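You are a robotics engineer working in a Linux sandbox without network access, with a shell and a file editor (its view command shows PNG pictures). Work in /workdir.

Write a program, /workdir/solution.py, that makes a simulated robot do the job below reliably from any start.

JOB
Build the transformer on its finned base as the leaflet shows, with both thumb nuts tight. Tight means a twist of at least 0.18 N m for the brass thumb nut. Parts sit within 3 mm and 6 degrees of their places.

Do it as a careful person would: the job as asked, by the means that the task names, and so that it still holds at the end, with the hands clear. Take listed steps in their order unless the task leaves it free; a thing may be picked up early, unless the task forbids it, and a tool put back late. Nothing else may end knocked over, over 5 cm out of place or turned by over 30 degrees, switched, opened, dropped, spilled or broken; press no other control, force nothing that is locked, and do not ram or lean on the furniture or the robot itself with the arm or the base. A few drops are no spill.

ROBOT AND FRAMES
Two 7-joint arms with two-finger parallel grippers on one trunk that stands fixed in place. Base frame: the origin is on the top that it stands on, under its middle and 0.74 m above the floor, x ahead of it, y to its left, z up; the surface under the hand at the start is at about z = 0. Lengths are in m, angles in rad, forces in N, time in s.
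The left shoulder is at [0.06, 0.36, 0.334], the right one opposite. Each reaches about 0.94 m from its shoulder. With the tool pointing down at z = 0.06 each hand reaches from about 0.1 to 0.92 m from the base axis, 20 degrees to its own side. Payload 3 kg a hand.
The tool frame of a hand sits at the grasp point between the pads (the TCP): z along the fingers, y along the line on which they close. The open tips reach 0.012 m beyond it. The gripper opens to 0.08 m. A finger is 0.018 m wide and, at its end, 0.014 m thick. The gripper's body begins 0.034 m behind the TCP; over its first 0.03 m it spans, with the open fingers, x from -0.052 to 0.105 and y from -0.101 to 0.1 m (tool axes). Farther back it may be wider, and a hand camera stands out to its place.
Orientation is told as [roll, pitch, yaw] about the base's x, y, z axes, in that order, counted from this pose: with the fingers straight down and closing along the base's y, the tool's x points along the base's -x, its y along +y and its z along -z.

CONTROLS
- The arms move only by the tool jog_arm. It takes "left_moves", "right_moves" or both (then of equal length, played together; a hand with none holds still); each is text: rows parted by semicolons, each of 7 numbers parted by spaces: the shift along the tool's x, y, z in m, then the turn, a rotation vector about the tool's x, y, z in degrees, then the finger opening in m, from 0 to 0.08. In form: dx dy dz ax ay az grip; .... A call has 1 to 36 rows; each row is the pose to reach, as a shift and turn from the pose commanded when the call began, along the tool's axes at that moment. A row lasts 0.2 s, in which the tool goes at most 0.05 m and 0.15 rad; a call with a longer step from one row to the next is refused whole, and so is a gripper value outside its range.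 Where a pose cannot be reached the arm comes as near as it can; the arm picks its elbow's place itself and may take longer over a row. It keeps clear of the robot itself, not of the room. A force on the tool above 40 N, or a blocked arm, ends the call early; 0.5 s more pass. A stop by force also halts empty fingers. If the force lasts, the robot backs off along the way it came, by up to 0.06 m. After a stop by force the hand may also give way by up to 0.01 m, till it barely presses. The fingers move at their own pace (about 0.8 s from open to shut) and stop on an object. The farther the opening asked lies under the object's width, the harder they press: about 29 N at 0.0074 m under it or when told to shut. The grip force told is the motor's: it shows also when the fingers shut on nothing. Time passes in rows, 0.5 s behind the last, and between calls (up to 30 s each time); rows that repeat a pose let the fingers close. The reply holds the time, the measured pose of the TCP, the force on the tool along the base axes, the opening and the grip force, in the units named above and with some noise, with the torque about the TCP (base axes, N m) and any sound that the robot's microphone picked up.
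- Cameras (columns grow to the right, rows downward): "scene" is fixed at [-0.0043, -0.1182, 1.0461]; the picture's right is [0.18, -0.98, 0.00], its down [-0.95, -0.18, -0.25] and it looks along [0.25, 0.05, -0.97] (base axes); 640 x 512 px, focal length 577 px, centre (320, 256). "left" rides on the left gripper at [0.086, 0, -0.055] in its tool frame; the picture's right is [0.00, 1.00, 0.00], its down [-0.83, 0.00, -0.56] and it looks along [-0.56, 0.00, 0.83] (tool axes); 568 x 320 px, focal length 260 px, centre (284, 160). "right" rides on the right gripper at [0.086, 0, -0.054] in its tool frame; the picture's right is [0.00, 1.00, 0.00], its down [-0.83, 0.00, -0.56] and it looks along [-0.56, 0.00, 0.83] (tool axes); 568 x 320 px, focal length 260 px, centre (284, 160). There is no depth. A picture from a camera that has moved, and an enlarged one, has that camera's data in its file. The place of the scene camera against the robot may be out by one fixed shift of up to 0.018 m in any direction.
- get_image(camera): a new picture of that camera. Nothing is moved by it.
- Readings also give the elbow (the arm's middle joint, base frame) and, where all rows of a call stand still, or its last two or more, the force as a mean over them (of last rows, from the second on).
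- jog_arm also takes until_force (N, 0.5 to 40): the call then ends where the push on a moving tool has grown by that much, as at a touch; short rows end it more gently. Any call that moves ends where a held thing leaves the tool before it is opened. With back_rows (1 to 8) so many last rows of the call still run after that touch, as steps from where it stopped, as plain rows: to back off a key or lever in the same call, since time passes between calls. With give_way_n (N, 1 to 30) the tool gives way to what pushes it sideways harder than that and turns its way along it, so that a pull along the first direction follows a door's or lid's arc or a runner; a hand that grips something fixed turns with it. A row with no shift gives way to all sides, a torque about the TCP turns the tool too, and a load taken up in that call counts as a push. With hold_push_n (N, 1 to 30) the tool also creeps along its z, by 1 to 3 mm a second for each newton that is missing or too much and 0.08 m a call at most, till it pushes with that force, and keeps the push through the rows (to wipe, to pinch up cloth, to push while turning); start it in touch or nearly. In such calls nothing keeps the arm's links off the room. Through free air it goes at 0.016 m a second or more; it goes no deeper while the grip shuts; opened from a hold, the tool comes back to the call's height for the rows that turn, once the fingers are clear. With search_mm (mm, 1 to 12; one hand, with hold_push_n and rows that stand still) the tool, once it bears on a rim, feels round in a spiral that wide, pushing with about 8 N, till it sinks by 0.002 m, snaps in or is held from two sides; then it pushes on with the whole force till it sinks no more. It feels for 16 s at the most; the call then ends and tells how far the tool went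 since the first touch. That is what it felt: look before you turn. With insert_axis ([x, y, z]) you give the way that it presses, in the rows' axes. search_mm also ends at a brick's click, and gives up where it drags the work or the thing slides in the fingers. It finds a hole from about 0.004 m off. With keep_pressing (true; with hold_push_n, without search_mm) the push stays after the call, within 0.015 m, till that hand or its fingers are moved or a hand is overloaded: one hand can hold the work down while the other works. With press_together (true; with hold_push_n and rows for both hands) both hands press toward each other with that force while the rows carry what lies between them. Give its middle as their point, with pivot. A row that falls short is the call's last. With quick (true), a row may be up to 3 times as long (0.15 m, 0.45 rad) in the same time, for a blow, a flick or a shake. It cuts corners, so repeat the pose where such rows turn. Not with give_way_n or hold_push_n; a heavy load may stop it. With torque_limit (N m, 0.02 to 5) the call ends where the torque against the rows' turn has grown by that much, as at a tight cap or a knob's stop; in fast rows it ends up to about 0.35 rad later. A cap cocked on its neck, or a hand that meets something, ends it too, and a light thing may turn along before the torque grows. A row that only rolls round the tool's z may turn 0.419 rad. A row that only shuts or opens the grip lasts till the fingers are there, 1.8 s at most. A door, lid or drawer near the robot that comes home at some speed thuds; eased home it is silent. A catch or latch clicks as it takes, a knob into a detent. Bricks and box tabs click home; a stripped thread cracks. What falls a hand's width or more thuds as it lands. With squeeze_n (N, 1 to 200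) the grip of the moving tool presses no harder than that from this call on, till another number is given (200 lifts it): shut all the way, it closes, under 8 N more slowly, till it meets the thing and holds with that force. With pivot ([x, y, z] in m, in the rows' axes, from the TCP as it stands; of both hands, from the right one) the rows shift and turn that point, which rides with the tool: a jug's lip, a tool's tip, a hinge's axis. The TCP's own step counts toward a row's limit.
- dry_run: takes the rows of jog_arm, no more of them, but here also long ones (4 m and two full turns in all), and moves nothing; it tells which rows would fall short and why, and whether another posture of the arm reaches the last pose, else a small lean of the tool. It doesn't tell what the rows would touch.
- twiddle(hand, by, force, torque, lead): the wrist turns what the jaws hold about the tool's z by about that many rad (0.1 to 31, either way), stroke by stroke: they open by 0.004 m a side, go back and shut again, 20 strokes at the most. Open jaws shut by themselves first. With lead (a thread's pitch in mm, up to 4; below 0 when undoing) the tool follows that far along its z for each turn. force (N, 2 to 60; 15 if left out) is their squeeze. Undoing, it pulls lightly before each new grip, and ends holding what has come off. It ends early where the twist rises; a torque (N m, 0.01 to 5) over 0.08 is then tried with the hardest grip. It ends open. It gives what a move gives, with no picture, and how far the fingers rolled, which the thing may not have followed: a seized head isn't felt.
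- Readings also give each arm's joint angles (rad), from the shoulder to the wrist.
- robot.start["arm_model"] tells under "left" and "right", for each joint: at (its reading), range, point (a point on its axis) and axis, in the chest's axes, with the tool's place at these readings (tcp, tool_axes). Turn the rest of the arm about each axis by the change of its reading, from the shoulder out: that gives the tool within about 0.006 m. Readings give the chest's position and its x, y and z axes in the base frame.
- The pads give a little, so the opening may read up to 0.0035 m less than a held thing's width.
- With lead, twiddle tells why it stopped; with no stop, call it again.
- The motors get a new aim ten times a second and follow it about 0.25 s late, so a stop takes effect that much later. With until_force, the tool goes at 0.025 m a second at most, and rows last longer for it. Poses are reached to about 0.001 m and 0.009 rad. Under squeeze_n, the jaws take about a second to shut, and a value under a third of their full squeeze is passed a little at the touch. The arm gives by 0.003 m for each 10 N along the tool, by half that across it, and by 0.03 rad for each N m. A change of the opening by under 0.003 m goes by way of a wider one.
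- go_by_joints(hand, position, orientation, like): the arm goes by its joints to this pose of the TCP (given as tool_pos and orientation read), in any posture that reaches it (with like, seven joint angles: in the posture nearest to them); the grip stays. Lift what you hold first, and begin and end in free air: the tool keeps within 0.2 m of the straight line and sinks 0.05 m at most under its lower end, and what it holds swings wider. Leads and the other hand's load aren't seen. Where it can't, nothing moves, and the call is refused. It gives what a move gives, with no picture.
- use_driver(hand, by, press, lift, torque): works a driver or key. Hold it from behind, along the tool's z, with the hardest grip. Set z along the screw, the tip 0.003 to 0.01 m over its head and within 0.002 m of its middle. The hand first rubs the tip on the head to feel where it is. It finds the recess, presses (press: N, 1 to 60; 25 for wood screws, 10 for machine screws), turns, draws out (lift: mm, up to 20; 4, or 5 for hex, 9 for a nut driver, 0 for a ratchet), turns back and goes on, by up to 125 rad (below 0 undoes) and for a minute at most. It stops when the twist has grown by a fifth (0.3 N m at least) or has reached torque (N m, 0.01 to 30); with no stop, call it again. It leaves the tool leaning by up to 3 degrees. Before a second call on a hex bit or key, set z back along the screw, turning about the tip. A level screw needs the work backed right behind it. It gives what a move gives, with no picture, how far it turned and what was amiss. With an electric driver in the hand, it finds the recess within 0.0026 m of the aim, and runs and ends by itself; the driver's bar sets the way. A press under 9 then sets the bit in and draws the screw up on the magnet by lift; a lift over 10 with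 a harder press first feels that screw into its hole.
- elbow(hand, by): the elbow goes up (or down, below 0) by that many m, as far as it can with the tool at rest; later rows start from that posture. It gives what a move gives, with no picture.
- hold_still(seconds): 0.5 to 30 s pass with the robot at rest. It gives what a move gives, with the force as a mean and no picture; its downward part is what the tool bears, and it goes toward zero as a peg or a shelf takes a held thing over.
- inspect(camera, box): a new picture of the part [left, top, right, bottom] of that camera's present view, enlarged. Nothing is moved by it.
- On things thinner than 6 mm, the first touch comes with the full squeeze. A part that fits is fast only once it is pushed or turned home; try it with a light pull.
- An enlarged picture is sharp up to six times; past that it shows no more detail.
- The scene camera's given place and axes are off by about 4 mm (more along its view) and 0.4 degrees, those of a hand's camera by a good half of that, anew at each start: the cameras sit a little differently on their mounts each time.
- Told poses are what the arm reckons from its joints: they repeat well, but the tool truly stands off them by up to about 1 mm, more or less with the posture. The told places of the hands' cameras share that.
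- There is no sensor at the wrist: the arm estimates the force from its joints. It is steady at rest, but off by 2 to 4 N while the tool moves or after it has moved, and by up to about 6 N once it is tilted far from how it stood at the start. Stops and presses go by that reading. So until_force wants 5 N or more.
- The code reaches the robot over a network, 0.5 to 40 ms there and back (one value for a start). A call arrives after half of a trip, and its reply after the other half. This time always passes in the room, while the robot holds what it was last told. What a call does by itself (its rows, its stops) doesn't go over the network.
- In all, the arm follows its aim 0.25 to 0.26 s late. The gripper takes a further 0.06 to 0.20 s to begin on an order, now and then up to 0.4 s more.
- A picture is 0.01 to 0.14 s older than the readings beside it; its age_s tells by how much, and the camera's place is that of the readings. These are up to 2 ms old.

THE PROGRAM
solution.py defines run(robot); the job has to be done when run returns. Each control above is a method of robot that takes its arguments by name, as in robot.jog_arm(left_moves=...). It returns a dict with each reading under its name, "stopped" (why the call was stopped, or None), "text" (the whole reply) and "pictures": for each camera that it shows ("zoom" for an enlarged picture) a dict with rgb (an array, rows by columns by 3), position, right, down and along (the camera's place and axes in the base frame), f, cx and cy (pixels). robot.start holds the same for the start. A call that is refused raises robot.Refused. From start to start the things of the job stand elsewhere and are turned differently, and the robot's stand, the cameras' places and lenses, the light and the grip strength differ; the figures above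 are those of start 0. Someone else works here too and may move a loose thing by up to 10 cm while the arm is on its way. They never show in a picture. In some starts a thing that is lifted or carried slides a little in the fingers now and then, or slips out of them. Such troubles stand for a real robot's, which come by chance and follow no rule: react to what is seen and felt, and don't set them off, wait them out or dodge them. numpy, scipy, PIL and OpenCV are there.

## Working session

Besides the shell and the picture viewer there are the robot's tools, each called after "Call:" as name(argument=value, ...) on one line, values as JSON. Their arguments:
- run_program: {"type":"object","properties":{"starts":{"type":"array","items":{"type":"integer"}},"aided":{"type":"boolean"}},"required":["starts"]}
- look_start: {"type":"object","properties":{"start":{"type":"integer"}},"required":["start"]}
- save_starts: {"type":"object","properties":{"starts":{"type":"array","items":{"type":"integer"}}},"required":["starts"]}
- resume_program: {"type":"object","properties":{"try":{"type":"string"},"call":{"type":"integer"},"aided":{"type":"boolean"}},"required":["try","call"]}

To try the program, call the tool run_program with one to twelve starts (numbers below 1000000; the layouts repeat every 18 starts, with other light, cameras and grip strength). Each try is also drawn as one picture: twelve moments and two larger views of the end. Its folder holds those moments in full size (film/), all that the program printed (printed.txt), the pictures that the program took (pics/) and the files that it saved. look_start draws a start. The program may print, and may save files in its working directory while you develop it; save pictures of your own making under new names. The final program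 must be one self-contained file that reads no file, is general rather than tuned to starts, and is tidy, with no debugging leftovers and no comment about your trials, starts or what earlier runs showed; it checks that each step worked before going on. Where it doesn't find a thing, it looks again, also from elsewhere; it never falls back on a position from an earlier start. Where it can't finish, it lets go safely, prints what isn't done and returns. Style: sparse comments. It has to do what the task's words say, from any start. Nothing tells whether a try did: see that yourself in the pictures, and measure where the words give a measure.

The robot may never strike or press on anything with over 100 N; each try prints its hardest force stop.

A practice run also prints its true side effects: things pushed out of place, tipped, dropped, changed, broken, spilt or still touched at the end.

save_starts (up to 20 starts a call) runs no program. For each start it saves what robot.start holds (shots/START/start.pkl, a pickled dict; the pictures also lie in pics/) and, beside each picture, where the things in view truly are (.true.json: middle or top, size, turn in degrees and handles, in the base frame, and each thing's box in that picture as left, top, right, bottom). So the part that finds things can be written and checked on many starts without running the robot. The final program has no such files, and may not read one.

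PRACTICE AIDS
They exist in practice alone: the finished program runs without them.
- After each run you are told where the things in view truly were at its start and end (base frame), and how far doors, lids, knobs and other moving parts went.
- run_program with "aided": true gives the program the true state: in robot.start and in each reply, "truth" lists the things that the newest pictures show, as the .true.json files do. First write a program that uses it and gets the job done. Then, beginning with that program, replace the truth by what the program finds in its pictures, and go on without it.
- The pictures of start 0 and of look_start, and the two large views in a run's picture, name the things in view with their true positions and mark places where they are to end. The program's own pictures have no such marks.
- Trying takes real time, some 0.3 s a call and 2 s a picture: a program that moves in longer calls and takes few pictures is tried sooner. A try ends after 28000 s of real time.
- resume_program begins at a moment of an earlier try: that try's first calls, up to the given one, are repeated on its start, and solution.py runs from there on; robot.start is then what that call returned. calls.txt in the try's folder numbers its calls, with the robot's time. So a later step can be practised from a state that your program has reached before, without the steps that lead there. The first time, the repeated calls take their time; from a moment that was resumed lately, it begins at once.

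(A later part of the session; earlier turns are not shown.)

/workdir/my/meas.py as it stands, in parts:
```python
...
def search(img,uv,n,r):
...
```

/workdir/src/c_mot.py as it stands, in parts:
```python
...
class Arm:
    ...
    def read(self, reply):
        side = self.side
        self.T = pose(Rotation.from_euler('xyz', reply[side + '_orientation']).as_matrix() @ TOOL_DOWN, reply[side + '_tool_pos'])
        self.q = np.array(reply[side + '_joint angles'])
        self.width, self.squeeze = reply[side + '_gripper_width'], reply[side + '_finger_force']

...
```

View /workdir/my/a.png

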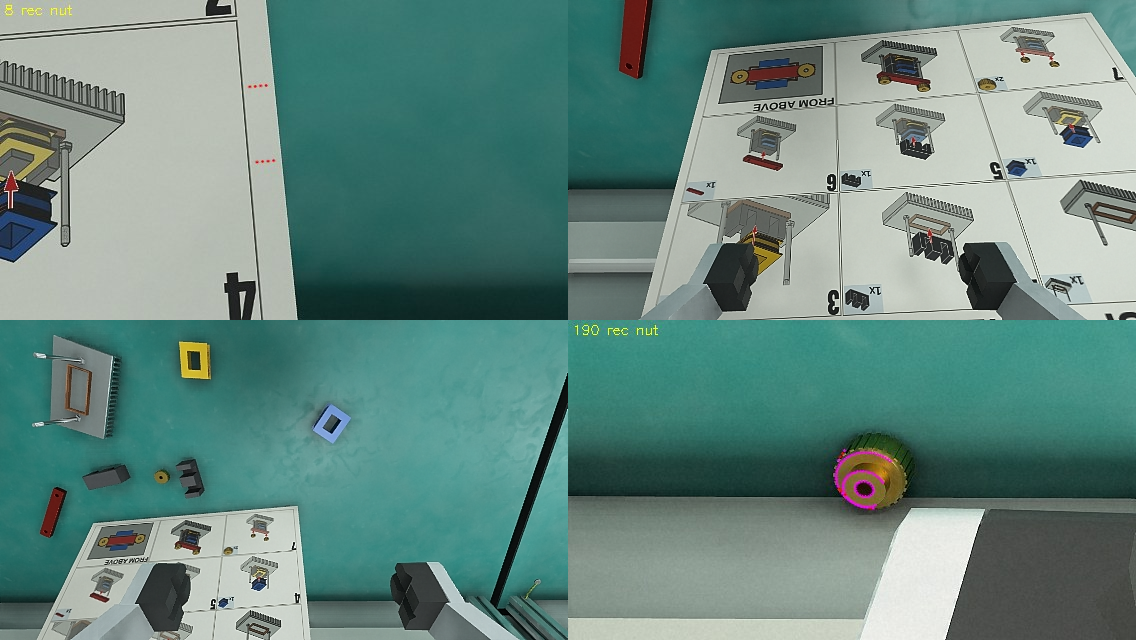

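View /workdir/runs/047_start133/film.png

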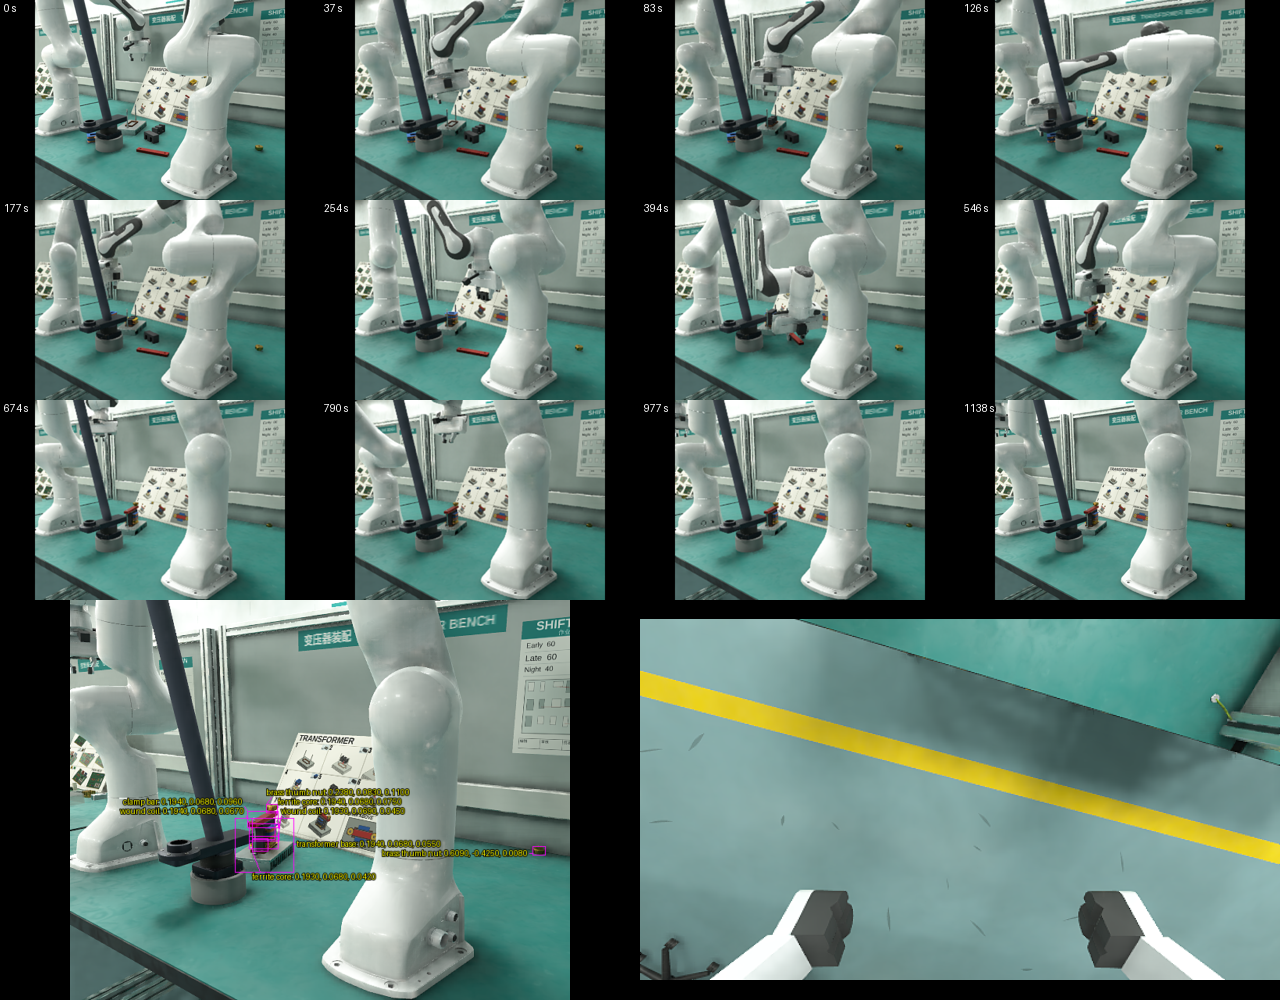

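```bash
cd /workdir && ls shots | tr '\n' ' '; ls shots/7; ls runs/047_start133/pics | awk -F_ '$1>=484 && $1<=545' | grep png | tr '\n' ' '; cat my/mont.py
```

```text
0 1 10 11 12 13 14 15 16 17 2 3 4 5 6 7 8 9 pics
start.pkl
488_zoom.png 494_zoom.png 500_zoom.png 509_right.png 510_zoom.png 512_zoom.png 517_zoom.png 519_zoom.png 524_zoom.png 526_right.png 527_zoom.png 530_zoom.png 535_zoom.png 539_right.png 540_zoom.png 543_right.png 545_right.png import sys, cv2, numpy as np
def mont(files, out, cols=3, w=None):
    ims=[cv2.imread(f) if isinstance(f,str) else f for f in files]
    if w: ims=[cv2.resize(i,(w,int(i.shape[0]*w/i.shape[1])),interpolation=cv2.INTER_AREA) for i in ims]
    H=max(i.shape[0] for i in ims); W=max(i.shape[1] for i in ims)
    rows=(len(ims)+cols-1)//cols
    o=np.zeros((H*rows,W*cols,3),np.uint8)
    for k,i in enumerate(ims):
        o[k//cols*H:k//cols*H+i.shape[0],k%cols*W:k%cols*W+i.shape[1]]=i
        if isinstance(files[k],str): cv2.putText(o,files[k].split('/')[-1][:-4],(k%cols*W+4,k//cols*H+16),0,.5,(255,0,255),1)
    cv2.imwrite(out,o)
if __name__=='__main__':
    mont(sys.argv[4:],sys.argv[1],int(sys.argv[2]),int(sys.argv[3]))
```

```bash
cd /workdir && d=runs/047_start133/pics; python3 my/mont.py my/a.png 2 640 $d/000_scene.png $d/000_right.png $d/509_right.png $d/526_right.png $d/539_right.png $d/543_right.png
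```

```text
(no output)
```

View /workdir/my/a.png

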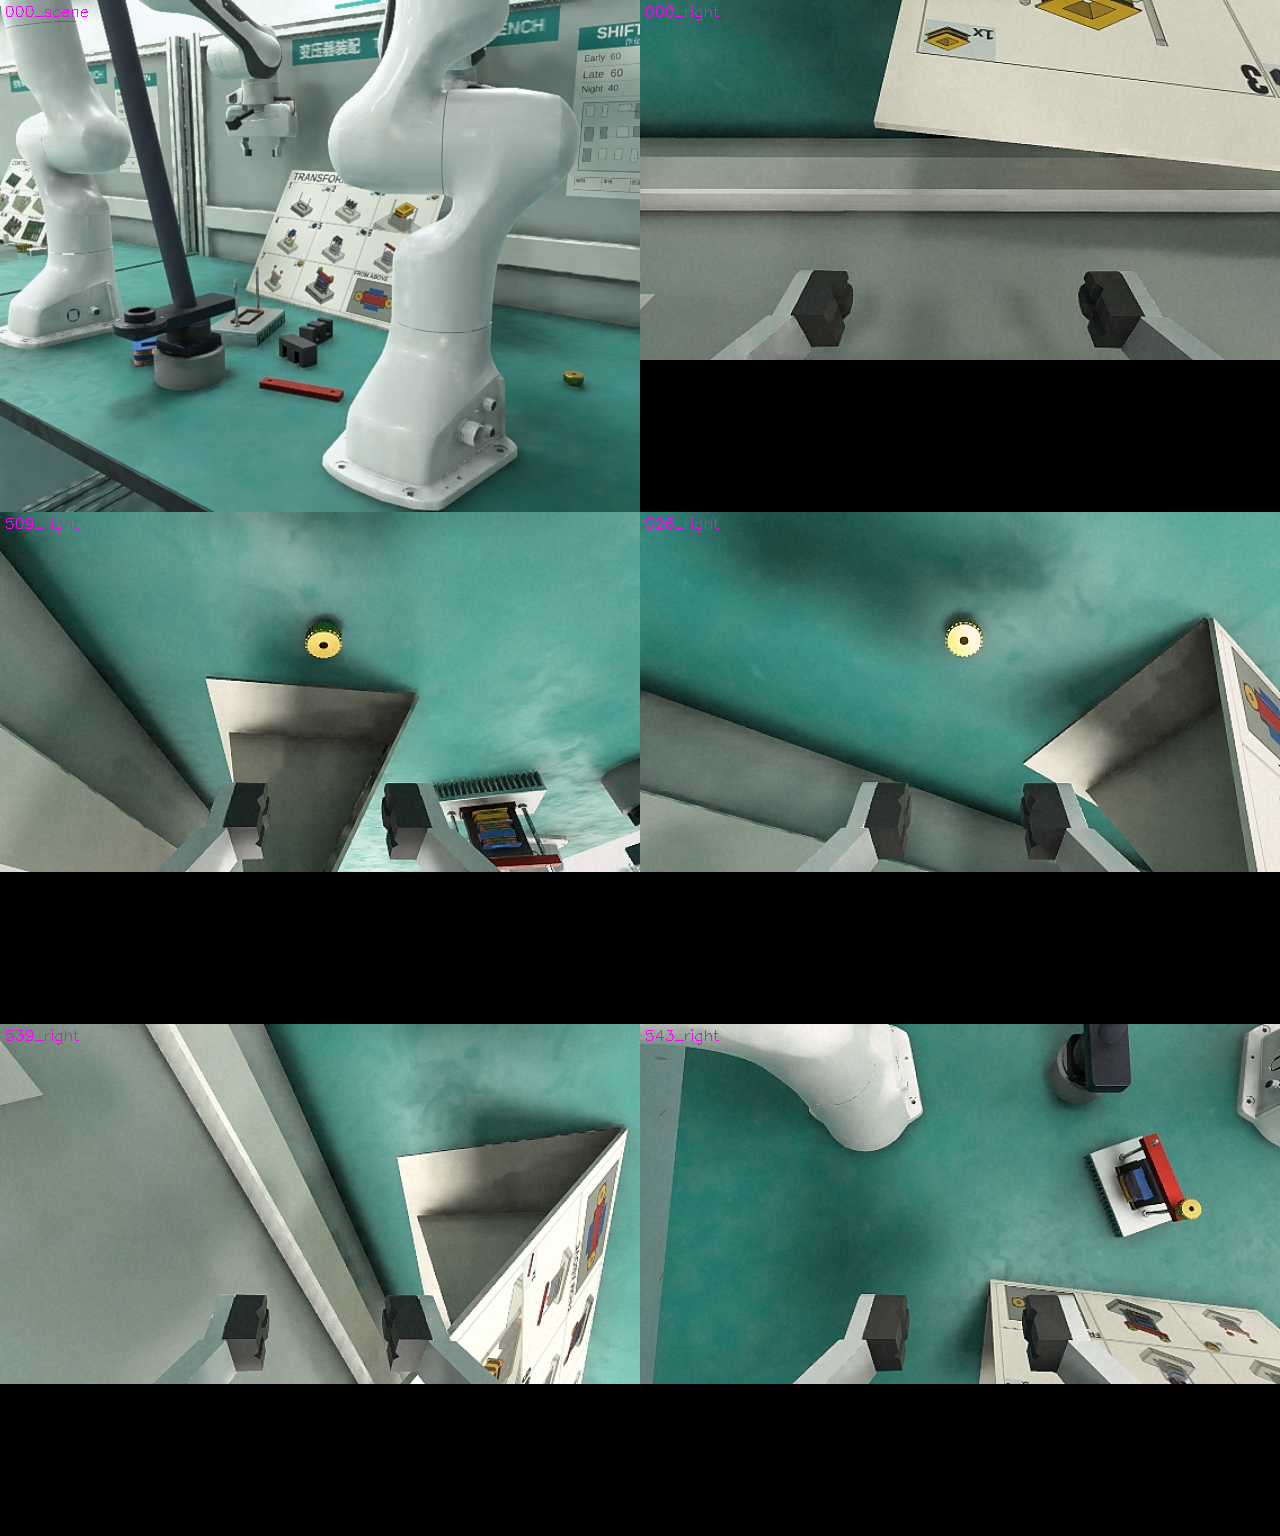

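```bash
cd /workdir && grep -n "stopped" runs/047_start111/dev.txt | grep -v until_force | cut -c1-330; n=$(grep -n "stopped" runs/047_start111/dev.txt | grep -v until_force | head -1 | cut -d: -f1); sed -n "$((n-14)),$((n+6))p" runs/047_start111/dev.txt | cut -c1-280; echo; n=$(grep -n "fell short" runs/047_start133/dev.txt | head -1 | cut -d: -f1); sed -n "$((n-8)),$((n+32))p" runs/047_start133/dev.txt | cut -c1-330
```

```text
[112 140s] left jog_arm move<hop  p [-321.2  539.5  452.4] err [-0.4 -0.4 0.1|0.2 0.2 0.3] w 79.9 ff 0.1 F [ 0.8 -1.   0.5] q [-2.22 -0.33 -0.41  2.05 -0.11  1.6   0.12]  
[112 140s] right go_by_joints REFUSED it found no way there; nothing moved q [ 0.31  1.39  1.34  2.08 -1.06  1.4  -1.88] like [ 0.25  1.35  1.34  1.71 -0.91  1.44 -1.92] from [21.1 121.8 72.1|-179.8 25.9 56.9] to [189.06 208.79 108.85] [  -1.31  -27.5  -145.57]
[113 142s] right jog_arm move<hop  p [ 68.2 154.1  80.4] err [-5.2 -3.3 -1.0|0.2 -0.0 1.0] w 52.1 ff 32.6 F [-0.1 -0.1 -1.6] q [ 0.29  1.39  1.35  1.97 -1.03  1.42 -1.89]  SHORT
[113 142s] TEXT time: 141.5 | right hand out of reach, approached as far as the arm can: row 2 (row 2: the arm would meet the robot's body; short by 0.007 m and 0.017 rad) | right joints allow a turn about the tool's z of: [0.0, -0.175]
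[114 142s] right jog_arm move<hop  p [ 68.1 154.   80.4] err [-61.7 -32.5 -13.2|0.3 -0.6 8.8] w 52.1 ff 32.0 F [ 0.3 -0.1 -1.7] q [ 0.29  1.39  1.35  1.97 -1.03  1.42 -1.89]  SHORT
[114 142s] TEXT time: 142.2 | right hand out of reach, approached as far as the arm can: row 1 (row 1: the arm would meet the robot's body; short by 0.035 m and 0.07 rad) | right joints allow a turn about the tool's z of: [0.0, -0.175]
[115 143s] right jog_arm move<hop  p [ 68.1 154.   80.4] err [-61.7 -32.5 -13.2|0.3 -0.6 8.8] w 52.1 ff 32.0 F [ 0.3  0.1 -1.9] q [ 0.29  1.39  1.35  1.97 -1.03  1.42 -1.89]  SHORT
[115 143s] TEXT time: 142.9 | right hand out of reach, approached as far as the arm can: row 1 (row 1: the arm would meet the robot's body; short by 0.035 m and 0.07 rad) | right joints allow a turn about the tool's z of: [0.0, -0.175]
[115 143s] !! lay_down the right arm fell short
[115 143s] !! pick the right arm fell short
[115 143s] >> recover blue coil 
[116 144s] left jog_arm set_grip<recover  p [-321.   539.7  452.4] err [0.0 0.0 0.0|0.0 0.0 0.0] w 79.9 ff 0.1 F [ 0.9 -0.9  0.4] q [-2.22 -0.34 -0.41  2.05 -0.11  1.6   0.12]  
[118 145s] right jog_arm recover<g  p [ 67.9 154.6  99.6] err [-0.2 0.6 -70.4|-0.0 0.0 -0.1] w 52.1 ff 31.9 F [ 2.   0.8 -2.1] q [ 0.28  1.37  1.38  1.98 -1.    1.44 -1.88]  SHORT
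[118 145s] TEXT time: 144.9 | right hand out of reach, approached as far as the arm can: row 2 (row 2: the arm would meet the other arm; short by 0.017 m and 0.0 rad) | right joints allow a turn about the tool's z of: [0.0, -0.175]
[119 145s] >> lay_down 
[119 145s] left go_by_joints REFUSED it found no way there; nothing moved q [-2.21 -0.33 -0.41  2.05 -0.11  1.6   0.12] like [-2.7  -0.3   0.    2.05  0.    1.6   0.  ] from [-321.0 539.7 452.4|-179.9 -11.8 -25.1] to [-320.84  539.94  452.27] [  0.    11.94 154.7 ]
[120 146s] left jog_arm move<hop  p [-319.7  539.8  454.7] err [0.2 0.4 -0.4|-0.3 0.2 0.1] w 79.9 ff 0.2 F [-0.2 -1.4  0.2] q [-2.21 -0.34 -0.41  2.05 -0.12  1.61  0.12]  
[121 147s] left jog_arm move<hop  p [-319.7  539.4  455.7] err [0.1 -0.1 0.5|0.1 -0.3 -0.4] w 79.9 ff 0.0 F [-0.4 -1.3 -0.1] q [-2.21 -0.34 -0.41  2.05 -0.11  1.61  0.11]  
[122 148s] left jog_arm move<hop  p [-321.3  539.6  451.8] err [-0.5 -0.3 -0.5|0.2 0.1 0.3] w 79.9 ff 0.1 F [ 0.1 -0.5  0.2] q [-2.21 -0.33 -0.42  2.05 -0.11  1.6   0.12]  
[122 148s] right go_by_joints REFUSED it found no way there; nothing moved q [ 0.28  1.37  1.38  1.98 -1.    1.44 -1.88] like [ 0.35  0.96  1.19  1.96 -0.64  1.32 -1.71] from [67.8 154.5 99.5|-179.7 26.3 50.4] to [109.05 150.36 124.29] [  15.07  -23.37 -157.05]
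[123 150s] right jog_arm move<hop  p [ 78.8 149.5 103.4] err [0.5 0.4 0.1|0.2 -0.2 -0.0] w 52.1 ff 32.2 F [ 0.3 -0.6 -0.5] q [ 0.28  1.35  1.38  1.96 -0.98  1.48 -1.77]  
[124 151s] right jog_arm move<hop  p [ 80.5 148.5 104.6] err [-12.0 0.6 -6.7|3.1 3.0 6.1] w 52.1 ff 32.3 F [ 0.1  0.3 -0.6] q [ 0.28  1.34  1.38  1.96 -0.97  1.48 -1.76]  SHORT
[124 151s] TEXT time: 150.9 | right hand out of reach, approached as far as the arm can: row 1 (row 1: the arm would meet the robot's body; short by 0.006 m and 0.052 rad) | right joints allow a turn about the tool's z of: [0.0, -0.349]
[125 152s] right jog_arm move<hop  p [ 80.4 148.6 104.6] err [-28.6 -1.8 -19.7|5.9 6.2 14.3] w 52.1 ff 32.2 F [ 0.3  0.3 -0.4] q [ 0.28  1.34  1.38  1.96 -0.97  1.48 -1.76]  SHORT
[125 152s] TEXT time: 151.7 | right hand out of reach, approached as far as the arm can: row 1 (row 1: the arm would meet the robot's body; short by 0.012 m and 0.087 rad) | right joints allow a turn about the tool's z of: [0.0, -0.349]
[126 152s] right jog_arm move<hop  p [ 80.4 148.6 104.6] err [-28.6 -1.8 -19.7|5.9 6.2 14.3] w 52.1 ff 32.1 F [ 0.5  0.3 -0.4] q [ 0.28  1.34  1.38  1.96 -0.97  1.48 -1.76]  SHORT
[126 152s] TEXT time: 152.4 | right hand out of reach, approached as far as the arm can: row 1 (row 1: the arm would meet the robot's body; short by 0.012 m and 0.087 rad) | right joints allow a turn about the tool's z of: [0.0, -0.349]
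[126 152s] !! lay_down the right arm fell short
[126 152s] >> recover blue coil 
[127 153s] left jog_arm set_grip<recover  p [-321.2  539.6  451.7] err [0.0 0.0 0.0|0.0 0.0 0.0] w 79.9 ff 0.0 F [ 0.  -0.9  0.3] q [-2.21 -0.33 -0.42  2.05 -0.11  1.6   0.12]  
[129 155s] right jog_arm recover<g  p [ 80.4 149.2 169.6] err [0.0 0.6 -0.4|-0.1 0.1 -0.0] w 52.1 ff 31.8 F [ 2.  -1.  -1.6] q [ 0.25  1.28  1.49  1.96 -0.89  1.57 -1.74]  
[130 155s] >> lay_down 
[130 155s] left go_by_joints REFUSED it found no way there; nothing moved q [-2.21 -0.33 -0.42  2.05 -0.11  1.6   0.12] like [-2.7  -0.3   0.    2.05  0.    1.6   0.  ] from [-321.2 539.6 451.7|-179.9 -11.8 -25.1] to [-320.84  539.94  452.27] [  0.    11.94 154.7 ]
[131 156s] left jog_arm move<hop  p [-320.5  539.1  454.5] err [-0.1 0.1 -0.6|0.0 0.2 -0.0] w 79.9 ff 0.0 F [-0.3 -0.2 -0.6] q [-2.21 -0.34 -0.41  2.05 -0.12  1.6   0.12]  
[132 157s] left jog_arm move<hop  p [-319.7  539.5  455.9] err [0.4 0.2 0.7|0.1 0.2 0.1] w 79.9 ff 0.1 F [ 0.3 -0.3 -0.4] q [-2.21 -0.34 -0.41  2.05 -0.12  1.61  0.12]  
[133 158s] left jog_arm move<hop  p [-321.2  539.4  452.2] err [-0.4 -0.5 -0.1|-0.1 -0.2 -0.1] w 79.9 ff 0.1 F [ 0.2 -0.3  0.4] q [-2.21 -0.33 -0.42  2.05 -0.11  1.61  0.11]  
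[137 163s]   fit#50 check_load blue coil share 0.85 n 119 d [-0.0 -0.4 -0.1|0.0 -0.0 0.1] 
[138 165s] right jog_arm move<lay_down  p [281.3 294.9  28.1] err [-0.2 0.6 -0.8|0.1 -0.0 -0.1] w 52.1 ff 32.1 F [ 0.2  1.4 -1.8] q [ 1.09  0.82  0.2   1.82  0.63  0.16 -1.18]  
[139 167s] right jog_arm lay_down<g {'until_force': 6} p [281.7 295.2  18.1] err [0.4 0.3 1.2|-0.1 -0.0 0.0] w 52.1 ff 32.3 F [-0.8  0.9 -1.1] q [ 1.09  0.84  0.2   1.81  0.62  0.15 -1.19]  
[140 168s] right jog_arm set_grip<let_go  p [281.7 295.2  18.1] err [0.0 0.0 0.0|0.0 0.0 0.0] w 66.3 ff 0.1 F [-0.7  1.5 -0.4] q [ 1.09  0.84  0.2   1.81  0.62  0.15 -1.19]  
[141 171s] right jog_arm lay_down<g  p [293.1 234.4 153.4] err [-0.4 -1.2 -0.8|0.0 0.0 0.0] w 66.3 ff 0.1 F [-0.9  2.1 -1.4] q [ 1.05  0.42  0.17  2.11  0.64  0.29 -1.17]  sed: invalid option -- '1'
Usage: sed [OPTION]... {script-only-if-no-other-script} [input-file]...

  -n, --quiet, --silent
                 suppress automatic printing of pattern space
      --debug
                 annotate program execution
  -e script, --expression=script
                 add the script to the commands to be executed
  -f script-file, --file=script-file
                 add the contents of script-file to the commands to be executed
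  --follow-symlinks
                 follow symlinks when processing in place
  -i[SUFFIX], --in-place[=SUFFIX]
                 edit files in place (makes backup if SUFFIX supplied)
  -l N, --line-length=N
                 specify the desired line-wrap length for the 'l' command
  --posix
                 disable all GNU extensions.
  -E, -r, --regexp-extended
                 use extended regular expressions in the script
                 (for portability use POSIX -E).
  -s, --separate
                 consider files as separate rather than as a single,
                 continuous long stream.
      --sandbox
                 operate in sandbox mode (disable e/r/w commands).
  -u, --unbuffered
                 load minimal amounts of data from the input files and flush
                 the output buffers more often
  -z, --null-data
                 separate lines by NUL characters
      --help     display this help and exit
      --version  output version information and exit

If no -e, --expression, -f, or --file option is given, then the first
non-option argument is taken as the sed script to interpret.  All
remaining arguments are names of input files; if no input files are
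specified, then the standard input is read.

GNU sed home page: <https://www.gnu.org/software/sed/>.
General help using GNU software: <https://www.gnu.org/gethelp/>.
```

```bash
cd /workdir && python3 - <<'E'
import re
L=open('runs/047_start111/dev.txt').read().split('\n')
for i,l in enumerate(L):
    m=re.search(r' F \[([^\]]*)\]',l)
    if m:
        f=[float(x) for x in m.group(1).split()]
        if max(map(abs,f))>14 or ('stopped' in l and 'changed by as' not in l): print(i,l[:330])
E
grep -n "force\b\|40 N" runs/047_start111/calls.txt | grep -v until_force | head; grep -n "<< plan" runs/047_start111/dev.txt | cut -c1-250;  grep -n "<< plan" runs/047_start133/dev.txt | cut -c1-250 | head -8
```

```text
298 [282 456s] left jog_arm drag<g {'until_force': 18} p [338.1 -36.8  22.7] err [21.5 24.8 2.1|0.0 0.0 0.0] w 1.5 ff 0.2 F [-1.   0.1  0. ] q [ 0.62  0.49  0.27  2.39 -0.44  0.3   1.27] stopped in row 4 (left hand): the force on the tool passed its limit at 40 N (the readings are from after the  
17:[22 13s] << plan ('left', '[197.3 408.1 0.0|0.0 -0.0 84.4]', 'tool', '[202.3 407.6 22.5|0.0 51.6 -5.6]', 0.14, 1.26, 'least', 0.4, None, ('[440.0 400.0 0.0|0.0 -0.0 -140.6]', 'tool', '[436.8 403.9 22.5|0.0 51.6 129.4]')) cpu 2.3
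25:[34 31s] << plan ('left', '[197.3 408.1 0.0|0.0 -0.0 84.4]', 'tool', '[202.3 407.6 22.5|0.0 51.6 -5.6]', 0.14, 1.26, 'least', 0.4, None, ('[440.0 400.0 0.0|0.0 -0.0 -140.6]', 'tool', '[436.8 403.9 22.5|0.0 51.6 129.4]')) cpu 2.8
47:[55 65s] << plan ('left', '[439.7 399.6 0.0|0.0 -0.0 -140.9]', 'tool', '[441.2 400.8 32.0|0.0 -12.0 -140.9]', 0.14, 3.34, 'least', 0.4, None, None) cpu 0.1
82:[86 103s] << plan ('right', '[129.7 254.6 0.0|0.0 -0.0 167.3]', 'tool', '[135.0 233.9 33.9|0.0 -14.3 150.0]', 0.14, 1.48, 'least', 0.15, array([0.11, 0.07, 0.  ]), None) cpu 21.4
90:[108 169s] << plan ('right', '[129.7 254.6 0.0|0.0 -0.0 167.3]', 'tool', '[135.0 233.9 33.9|0.0 -14.3 150.0]', 0.14, 1.48, 'least', 0.15, array([0.11, 0.07, 0.  ]), None) cpu 26.7
108:[122 214s] << plan ('right', '[131.1 255.5 0.0|0.0 -0.0 166.8]', 'tool', '[142.0 238.8 33.9|0.0 -14.3 90.0]', 0.14, 1.39, 'least', 0.15, array([ 0.01, -0.04,  0.  ]), None) cpu 21.7
125:[137 257s] << plan ('right', '[136.6 218.9 0.0|-0.0 -0.0 165.9]', 'tool', '[132.9 204.2 14.5|0.0 0.0 75.9]', 0.1, 1.04, 'least', 0.4, None, ('[320.0 350.0 0.0|-0.0 -0.0 165.9]', 'tool', '[316.3 335.3 14.5|0.0 0.0 75.9]')) cpu 2.1
146:[156 282s] << plan ('right', '[319.3 350.3 0.0|-0.0 0.0 165.9]', 'tool', '[332.4 347.0 14.5|-0.0 0.0 165.9]', 0.14, 3.51, 'least', 0.4, None, None) cpu 0.0
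186:[181 312s] << plan ('right', '[276.9 233.5 0.0|-0.0 0.0 46.5]', 'tool', '[276.9 233.5 23.0|0.0 -0.0 -133.5]', 0.14, 3.51, 'least', 0.4, None, None) cpu 0.0
218:[206 341s] << plan ('left', '[216.0 -165.7 32.5|180.0 0.0 92.7]', 'tool', '[216.0 -165.7 22.5|0.0 0.0 -87.3]', 0.14, 1.99, 'least', 0.4, None, ('[440.0 -300.0 32.5|180.0 0.0 -132.3]', 'tool', '[440.0 -300.0 22.5|0.0 0.0 47.7]')) cpu 0.4
241:[231 380s] << plan ('right', '[439.7 -300.0 32.5|180.0 0.0 -132.6]', 'tool', '[439.7 -300.0 34.0|0.0 -0.0 47.4]', 0.14, 3.26, 'least', 0.4, None, None) cpu 0.0
288:[264 426s] << plan ('left', '[335.5 14.6 0.0|0.0 -0.0 94.9]', 'tool', '[343.0 -32.0 25.0|0.0 0.0 0.0]', 0.14, 2.02, 'least', 0.15, array([-0.03, -0.03,  0.  ]), None) cpu 3.2
305:[285 458s] << plan ('right', '[334.8 13.7 0.0|-0.0 0.0 94.4]', 'tool', '[335.0 61.0 25.0|0.0 0.0 30.0]', 0.14, 2.02, 'least', 0.15, array([-0.03, -0.03,  0.  ]), None) cpu 3.9
322:[303 488s] << plan ('right', '[309.8 -15.0 0.0|-0.0 0.0 94.6]', 'tool', '[309.8 -15.0 14.5|-0.0 0.0 94.6]', 0.14, 3.51, 'least', 0.4, None, None) cpu 0.0
354:[330 519s] << plan ('left', '[338.8 -203.6 0.0|-0.0 -0.0 -0.0]', 'tool', '[338.8 -203.6 15.0|-0.0 -0.0 -0.0]', 0.14, 3.07, 'least', 0.4, None, None) cpu 0.9
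440:[401 637s] << plan ('left', '[3.3 -168.5 0.0|-0.0 -0.0 -0.0]', 'tool', '[5.8 -164.2 14.5|0.0 0.0 -120.0]', 0.14, 1.61, 'least', 0.4, None, ('[280.0 -50.0 0.0|-0.0 -0.0 -0.0]', 'tool', '[282.5 -45.7 14.5|0.0 0.0 -120.0]')) cpu 7.1
465:[425 676s] << plan ('right', '[279.7 -49.9 0.0|0.0 0.0 -0.0]', 'tool', '[279.7 -49.9 15.0|0.0 -0.0 90.0]', 0.14, 3.26, 'least', 0.4, None, None) cpu 0.4
14:[24 22s] << plan ('right', '[229.4 -56.8 0.0|0.0 0.0 3.8]', 'tool', '[231.4 -56.6 32.0|-0.0 -12.0 -176.2]', 0.14, 3.51, 'least', 0.4, None, None) cpu 0.0
22:[43 54s] << plan ('right', '[229.4 -56.8 0.0|0.0 0.0 3.8]', 'tool', '[231.4 -56.6 32.0|-0.0 -12.0 -176.2]', 0.14, 3.51, 'least', 0.4, None, None) cpu 0.0
61:[68 83s] << plan ('right', '[225.1 237.1 0.0|0.0 0.0 143.7]', 'tool', '[235.9 229.1 14.5|0.0 0.0 143.7]', 0.14, 3.51, 'least', 0.4, None, None) cpu 0.0
93:[94 114s] << plan ('right', '[8.5 100.5 0.0|-0.0 -0.0 56.8]', 'tool', '[11.3 104.7 17.2|0.0 -25.8 -123.2]', 0.06, 0.86, 'least', 0.15, None, ('[280.0 300.0 0.0|-0.0 -0.0 11.8]', 'tool', '[284.9 301.0 17.2|0.0 -25.8 -168.2]')) cpu 3.7
153:[142 171s] << plan ('right', '[280.6 300.7 0.0|0.0 -0.0 -78.1]', 'tool', '[280.6 300.7 23.0|0.0 -0.0 -78.1]', 0.14, 3.51, 'least', 0.4, None, None) cpu 0.0
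185:[169 202s] << plan ('left', '[142.4 -85.0 32.5|-180.0 0.0 74.2]', 'tool', '[142.4 -85.0 22.5|0.0 0.0 164.2]', 0.14, 1.9, 'least', 0.4, None, ('[280.0 -50.0 32.5|-180.0 0.0 -105.8]', 'tool', '[280.0 -50.0 22.5|0.0 0.0 -15.8]')) cpu 0.7
197:[188 232s] << plan ('left', '[142.4 -85.0 32.5|-180.0 0.0 74.2]', 'tool', '[142.4 -85.0 22.5|0.0 0.0 164.2]', 0.14, 2.05, 'least', 0.4, None, ('[280.0 -50.0 32.5|-180.0 0.0 -105.8]', 'tool', '[280.0 -50.0 22.5|0.0 0.0 -15.8]')) cpu 0.8
225:[207 261s] << plan ('right', '[280.7 -49.4 32.5|-180.0 0.0 -105.5]', 'tool', '[280.7 -49.4 34.0|-0.0 -0.0 74.5]', 0.14, 3.26, 'least', 0.4, None, None) cpu 0.0
```

```bash
cd /workdir && sed -n "80,124p;288,322p" runs/047_start111/dev.txt | cut -c1-300; grep -n "drag" runs/047_start115/dev.txt runs/047_start118/dev.txt runs/047_start125/dev.txt| grep "until_force': 18" | cut -c1-260
```

```text
[86 103s] STATE state1 86
[86 103s] >> plan yellow coil
[86 103s] << plan ('right', '[129.7 254.6 0.0|0.0 -0.0 167.3]', 'tool', '[135.0 233.9 33.9|0.0 -14.3 150.0]', 0.14, 1.48, 'least', 0.15, array([0.11, 0.07, 0.  ]), None) cpu 21.4
[86 103s] >> calibrate right
[108 169s]   recognise#39 base [205. 102.  26.] [205.7 101.0 2.9|-0.1 -0.0 103.8]
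[108 169s]   fit#40 calibrate base share 0.88 n 589 d [-0.8 1.1 -2.5|0.1 0.1 -0.1] mount [0.8 -2.1 2.5|-0.1 0.1 0.3]
[108 169s]   fit#41 calibrate base share 0.87 n 588 d [-0.0 0.0 -0.2|0.0 0.0 -0.0] mount [0.0 -0.0 0.2|0.0 -0.0 0.0]
[108 169s]   fit#42 calibrate base share 0.87 n 588 d [-0.0 0.0 -0.0|0.0 0.0 -0.0] mount [0.0 0.0 0.0|0.0 -0.0 0.0]
[108 169s] << calibrate [0.9 -2.1 2.6|-0.1 0.1 0.3] base [204.8 100.1 0.3|0.0 0.0 -76.3] cpu 4.7
[108 169s] >> plan yellow coil
[108 169s] << plan ('right', '[129.7 254.6 0.0|0.0 -0.0 167.3]', 'tool', '[135.0 233.9 33.9|0.0 -14.3 150.0]', 0.14, 1.48, 'least', 0.15, array([0.11, 0.07, 0.  ]), None) cpu 26.7
[108 169s] >> reach_for 
[112 201s]   recognise#43 yellow coil [130. 255.   9.] [131.3 255.9 0.8|-0.0 0.0 167.1]
[112 201s]   fit#44 refit yellow coil share 0.86 n 291 d [-1.2 -1.6 0.9|-0.0 0.0 -0.2] 
[113 203s] right jog_arm move<reach_for  p [143.2 230.3  68. ] err [-0.8 -0.5 0.2|0.1 0.5 0.3] w 0.0 ff 27.2 F [-0.1 -0.3 -0.8] q [ 0.74  0.67  0.63  2.09 -0.29  0.45 -1.11]  
[114 203s]   fit#45 refit yellow coil share 0.89 n 276 d [-0.0 0.1 0.5|-0.0 0.1 -0.2] 
[115 204s] right jog_arm move<reach_for  p [140.5 233.2  50.8] err [0.3 0.4 -0.5|0.1 -0.1 -0.1] w 0.0 ff 27.8 F [-0.1  0.3  1.4] q [ 0.79  0.71  0.59  2.07 -0.31  0.42 -1.08]  
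[116 208s] right jog_arm feel_to<reach_for {'until_force': 8} p [136.6 235.1  34.1] err [0.2 0.1 0.2|0.1 -0.1 -0.1] w 0.0 ff 27.2 F [0.9 0.  0.4] q [ 0.15  1.72  1.4   1.95 -1.66  1.25 -0.51]  
[116 208s] >> drag 
[117 209s] right jog_arm drag<g {'until_force': 5} p [136.6 234.8  30.7] err [0.0 -0.3 5.6|0.0 0.0 0.0] w 0.0 ff 27.2 F [-0.2 -0.2  1.3] q [ 0.16  1.72  1.39  1.94 -1.66  1.24 -0.51] stopped in row 7 (right hand): the force on the tool changed by as much as was asked; the commanded pose now l 
[118 211s] right jog_arm drag<g  p [136.7 235.3  30.6] err [0.1 0.5 1.9|0.0 0.0 0.0] w 0.0 ff 27.1 F [-0.4 -0.4  4.9] q [ 0.17  1.66  1.36  1.94 -1.61  1.18 -0.51]  
[119 211s] right jog_arm drag<g {'until_force': 18} p [136.7 235.3  30.6] err [-109.8 -68.9 1.9|0.0 0.0 0.0] w 0.0 ff 26.7 F [-0.4 -0.4  5. ] q [ 0.17  1.66  1.36  1.94 -1.61  1.18 -0.51]  SHORT
[119 211s] TEXT time: 211.3 | right hand out of reach, approached as far as the arm can: row 1 (row 1: the arm would meet the robot's body; short by 0.004 m and 0.0 rad) | right joints allow a turn about the tool's z of: [0.0, -0.175]
[120 213s] right jog_arm drag<g  p [137.1 235.   41.1] err [0.4 -0.3 -1.5|0.0 0.0 0.0] w 0.0 ff 27.3 F [-1.  -1.3 -1.1] q [ 0.17  1.62  1.36  1.95 -1.57  1.17 -0.51]  
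[121 214s] right jog_arm drag<g  p [147.6 228.2  89.1] err [-0.1 -0.4 -0.4|0.1 -0.1 -0.1] w 59.8 ff 0.0 F [-0.8 -0.4  0.2] q [ 0.14  1.45  1.37  2.   -1.41  1.11 -0.52]  
[122 214s]   recognise#46 yellow coil [131. 256.   9.] [131.1 255.5 0.3|-0.0 0.1 166.8]
[122 214s]   fit#47 refit yellow coil share 0.85 n 287 d [0.1 0.8 0.3|-0.0 0.1 -0.0] 
[122 214s] >> plan yellow coil
[122 214s] << plan ('right', '[131.1 255.5 0.0|0.0 -0.0 166.8]', 'tool', '[142.0 238.8 33.9|0.0 -14.3 90.0]', 0.14, 1.39, 'least', 0.15, array([ 0.01, -0.04,  0.  ]), None) cpu 21.7
[122 214s] >> reach_for 
[127 243s]   recognise#48 yellow coil [131. 256.   9.] [131.0 255.5 0.4|0.0 0.0 166.9]
[127 243s]   fit#49 refit yellow coil share 0.88 n 293 d [0.0 0.0 0.4|0.0 0.0 0.0] 
[128 245s] right jog_arm move<reach_for  p [141.5 229.7  67. ] err [-0.5 -0.4 -0.8|-0.1 -0.1 0.4] w 0.0 ff 26.8 F [ 0.6 -0.8  0. ] q [ 0.7   0.69  0.65  2.12 -1.    0.36  0.54]  
[129 245s]   fit#50 refit yellow coil share 0.99 n 287 d [0.0 -0.5 0.0|0.0 -0.0 0.0] 
[130 246s] right jog_arm move<reach_for  p [142.9 235.2  51.7] err [0.8 0.5 0.4|-0.1 -0.1 -0.1] w 0.0 ff 27.6 F [-0.2 -1.2  0.9] q [ 0.73  0.73  0.61  2.08 -1.03  0.35  0.56]  
[131 248s] right jog_arm feel_to<reach_for {'until_force': 8} p [142.  238.7  34.1] err [-0.1 -0.5 0.2|0.3 0.1 -0.1] w 0.0 ff 27.5 F [0.2 0.4 1.1] q [ 0.77  0.77  0.57  2.05 -1.07  0.33  0.6 ]  
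[131 248s] >> drag 
[132 250s] right jog_arm drag<g {'until_force': 5} p [141.9 238.7  30.8] err [-0.1 0.0 5.7|-0.1 0.0 -0.0] w 0.0 ff 27.2 F [-0.4 -1.3  2.1] q [ 0.78  0.78  0.56  2.05 -1.07  0.32  0.6 ] stopped in row 6 (right hand): the force on the tool changed by as much as was asked; the commanded pose now l 
[133 251s] right jog_arm drag<g  p [142.  238.6  30.8] err [0.1 -0.1 2.0|0.0 0.0 0.0] w 0.0 ff 27.1 F [-0.2 -5.  10.4] q [ 0.78  0.78  0.56  2.05 -1.07  0.32  0.6 ]  
[134 253s] right jog_arm drag<g {'until_force': 18} p [147.2 201.4  30.8] err [-1.2 2.2 2.0|0.4 -0.0 0.1] w 0.0 ff 27.5 F [ 0.4  5.3 10.1] q [ 0.76  0.7   0.52  2.16 -1.14  0.24  0.66]  
[135 255s] right jog_arm drag<g  p [148.  199.4  38.8] err [0.8 -2.0 -4.0|-0.4 -0.0 -0.1] w 0.0 ff 27.0 F [-0.2  0.2  1.2] q [ 0.74  0.68  0.55  2.18 -1.11  0.25  0.64]  
[136 257s] right jog_arm drag<g  p [148.5 187.4  86.8] err [0.4 0.5 -0.4|0.1 -0.1 -0.0] w 60.5 ff 0.0 F [ 0.3 -0.2  1. ] q [ 0.61  0.56  0.68  2.28 -0.97  0.29  0.53]  
[137 257s]   recognise#51 yellow coil [136. 219.   9.] [136.6 218.9 0.3|0.0 0.0 165.9]
[137 257s]   fit#52 refit yellow coil share 0.90 n 288 d [-0.1 -0.3 0.3|0.0 0.0 -1.0] 
[137 257s] >> plan yellow coil
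[264 426s] << plan ('left', '[335.5 14.6 0.0|0.0 -0.0 94.9]', 'tool', '[343.0 -32.0 25.0|0.0 0.0 0.0]', 0.14, 2.02, 'least', 0.15, array([-0.03, -0.03,  0.  ]), None) cpu 3.2
[264 426s] >> reach_for 
[275 446s]   recognise#128 clamp bar [336.  15.   5.] [335.6 16.0 -0.1|0.0 -0.0 94.5]
[275 446s]   fit#129 refit clamp bar share 1.00 n 248 d [1.4 -0.2 -0.1|0.0 -0.0 -0.3] 
[276 449s] left jog_arm move<reach_for  p [343.1 -30.7  59.6] err [0.3 -0.1 -0.4|-0.1 -0.1 0.1] w 0.0 ff 21.6 F [-1.8  0.1  0.9] q [ 0.54  0.39  0.35  2.43 -0.37  0.37  1.21]  
[277 449s]   fit#130 refit clamp bar share 0.77 n 248 d [-0.3 0.4 1.6|-0.1 0.1 -0.0] 
[278 450s] left jog_arm move<reach_for  p [342.6 -30.9  43.5] err [0.2 0.0 0.5|0.0 0.0 -0.3] w 0.0 ff 20.5 F [-1.4  1.1  0.1] q [ 0.56  0.43  0.31  2.42 -0.41  0.34  1.23]  
[279 452s] left jog_arm feel_to<reach_for {'until_force': 8} p [342.3 -31.1  25.2] err [-0.1 -0.2 0.2|-0.1 0.0 0.2] w 0.0 ff 20.9 F [-0.8  0.6  1.2] q [ 0.6   0.48  0.27  2.4  -0.44  0.3   1.26]  
[279 452s] >> drag 
[280 454s] left jog_arm drag<g {'until_force': 5} p [342.4 -31.   22.6] err [0.1 0.1 6.4|0.1 -0.0 -0.0] w 0.0 ff 21.4 F [-0.3  1.   2.4] q [ 0.61  0.49  0.27  2.4  -0.44  0.29  1.26] stopped in row 6 (left hand): the force on the tool changed by as much as was asked; the commanded pose now li 
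[281 455s] left jog_arm drag<g  p [342.4 -31.   22.6] err [0.0 0.0 2.0|0.0 0.0 0.0] w 0.0 ff 20.9 F [-1.4  2.6  7.5] q [ 0.61  0.49  0.27  2.4  -0.44  0.29  1.26]  
[282 456s] left jog_arm drag<g {'until_force': 18} p [338.1 -36.8  22.7] err [21.5 24.8 2.1|0.0 0.0 0.0] w 1.5 ff 0.2 F [-1.   0.1  0. ] q [ 0.62  0.49  0.27  2.39 -0.44  0.3   1.27] stopped in row 4 (left hand): the force on the tool passed its limit at 40 N (the readings are from after the  
[283 457s] left jog_arm drag<g  p [338.3 -36.4  34.7] err [0.2 0.4 0.0|0.0 0.0 0.0] w 0.0 ff 0.1 F [-2.4  1.1 -0.8] q [ 0.6   0.46  0.29  2.4  -0.41  0.32  1.26]  
[284 458s] left jog_arm drag<g  p [338.  -35.5  84.5] err [-0.3 0.9 -0.2|0.0 0.0 0.0] w 59.6 ff 0.0 F [-0.9  0.4  0.4] q [ 0.52  0.32  0.39  2.44 -0.3   0.42  1.17]  
[285 458s]   recognise#131 clamp bar [331.  10.   5.] [334.8 13.7 1.0|-0.1 0.0 94.4]
[285 458s]   fit#132 refit clamp bar share 0.99 n 248 d [3.5 -4.2 1.0|-0.1 0.0 -0.1] 
[285 458s] >> plan clamp bar
[285 458s] << plan ('right', '[334.8 13.7 0.0|-0.0 0.0 94.4]', 'tool', '[335.0 61.0 25.0|0.0 0.0 30.0]', 0.14, 2.02, 'least', 0.15, array([-0.03, -0.03,  0.  ]), None) cpu 3.9
[285 458s] >> reach_for 
[293 476s]   recognise#133 clamp bar [335.  14.   5.] [334.8 12.7 0.4|0.0 0.0 94.3]
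[293 476s]   fit#134 refit clamp bar share 0.98 n 248 d [-1.0 0.2 0.4|0.0 0.0 -0.1] 
[294 478s] right jog_arm move<reach_for  p [334.9  60.8  60. ] err [-0.1 0.8 -0.0|0.2 0.1 -0.1] w 0.0 ff 22.1 F [-0.4 -1.3  0.4] q [ 0.44  0.46  0.49  2.35 -0.51  0.43  0.83]  
[295 478s]   fit#135 refit clamp bar share 0.78 n 248 d [0.3 0.4 1.1|-0.1 0.0 0.0] 
[296 479s] right jog_arm move<reach_for  p [334.6  59.6  43.2] err [0.0 -0.6 0.2|0.2 0.1 -0.1] w 0.0 ff 22.0 F [0.  0.1 1.1] q [ 0.47  0.5   0.45  2.34 -0.55  0.4   0.86]  
[297 480s] right jog_arm feel_to<reach_for {'until_force': 8} p [334.5  61.1  25. ] err [-0.1 0.9 -0.0|0.0 -0.3 0.2] w 0.0 ff 22.0 F [-1.4 -0.4  1.2] q [ 0.51  0.55  0.4   2.32 -0.59  0.37  0.9 ]  
[297 480s] >> drag 
[298 482s] right jog_arm drag<g {'until_force': 5} p [334.9  60.6  22.1] err [0.4 -0.5 6.1|0.0 0.0 0.0] w 0.0 ff 22.1 F [-0.6  0.2  2.1] q [ 0.52  0.55  0.39  2.32 -0.6   0.36  0.9 ] stopped in row 5 (right hand): the force on the tool changed by as much as was asked; the commanded pose now l 
[299 483s] right jog_arm drag<g  p [334.9  60.6  22. ] err [0.0 0.0 1.9|0.1 0.1 0.0] w 0.0 ff 21.8 F [-1.  -1.5  6.9] q [ 0.52  0.55  0.39  2.32 -0.6   0.36  0.9 ]  
[300 486s] right jog_arm drag<g {'until_force': 18} p [310.3  32.8  22.2] err [1.4 2.6 2.1|0.1 -0.1 -0.0] w 0.0 ff 21.7 F [3.2 3.7 9.4] q [ 0.53  0.49  0.37  2.44 -0.63  0.29  0.94]  
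[301 487s] right jog_arm drag<g  p [309.2  30.6  30.1] err [-1.1 -2.2 -4.1|-0.3 0.2 -0.0] w 0.0 ff 21.9 F [-1.  -0.6 -0.2] q [ 0.51  0.46  0.39  2.45 -0.61  0.31  0.92]  
[302 488s] right jog_arm drag<g  p [308.3  30.7  80. ] err [-0.8 -0.1 -0.1|0.1 -0.1 -0.0] w 59.8 ff 0.1 F [-0.1 -0.6  0.7] q [ 0.39  0.32  0.54  2.5  -0.44  0.4   0.8 ]  
[303 488s]   recognise#136 clamp bar [310. -15.   5.] [309.8 -15.0 1.0|-0.1 0.0 94.6]
[303 488s]   fit#137 refit clamp bar share 0.96 n 248 d [-0.2 -0.0 1.0|-0.1 0.0 0.3] 
[303 488s] >> plan clamp bar
[303 488s] << plan ('right', '[309.8 -15.0 0.0|-0.0 0.0 94.6]', 'tool', '[309.8 -15.0 14.5|-0.0 0.0 94.6]', 0.14, 3.51, 'least', 0.4, None, None) cpu 0.0
runs/047_start115/dev.txt:100:[108 145s] right jog_arm drag<g {'until_force': 18} p [ 35.7 116.5  42.1] err [0.1 0.8 1.8|0.1 -0.0 -0.0] w 0.0 ff 23.5 F [ 0.8  1.9 10.9] q [ 0.72  0.67  0.74  2.23 -0.03  0.74  0.92]  
runs/047_start118/dev.txt:223:[237 317s] right jog_arm drag<g {'until_force': 18} p [88.3 30.8 47.2] err [13.2 -57.9 1.7|0.0 0.0 0.0] w 0.0 ff 31.2 F [ 0.3 -1.9  4.4] q [0.85 0.5  0.42 2.33 0.39 0.99 0.44] stopped in row 6 (right hand): the force on the tool c
runs/047_start118/dev.txt:240:[251 344s] right jog_arm drag<g {'until_force': 18} p [76.1 83.8 47.4] err [5.9 -19.6 1.9|-0.3 0.0 -0.2] w 0.0 ff 30.9 F [0.6 0.1 0.2] q [0.97 0.58 0.37 2.16 0.41 1.06 0.5 ] stopped in row 14 (right hand): the force on the tool ch
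runs/047_start125/dev.txt:271:[248 342s] right jog_arm drag<g {'until_force': 18} p [ 266.4 -184.9   24.8] err [-1.6 -0.7 1.8|-0.3 0.6 0.1] w 0.0 ff 27.6 F [-9.  -5.8 14.3] q [-0.83  1.39  1.19  2.43 -1.06  1.64  0.95]  
```

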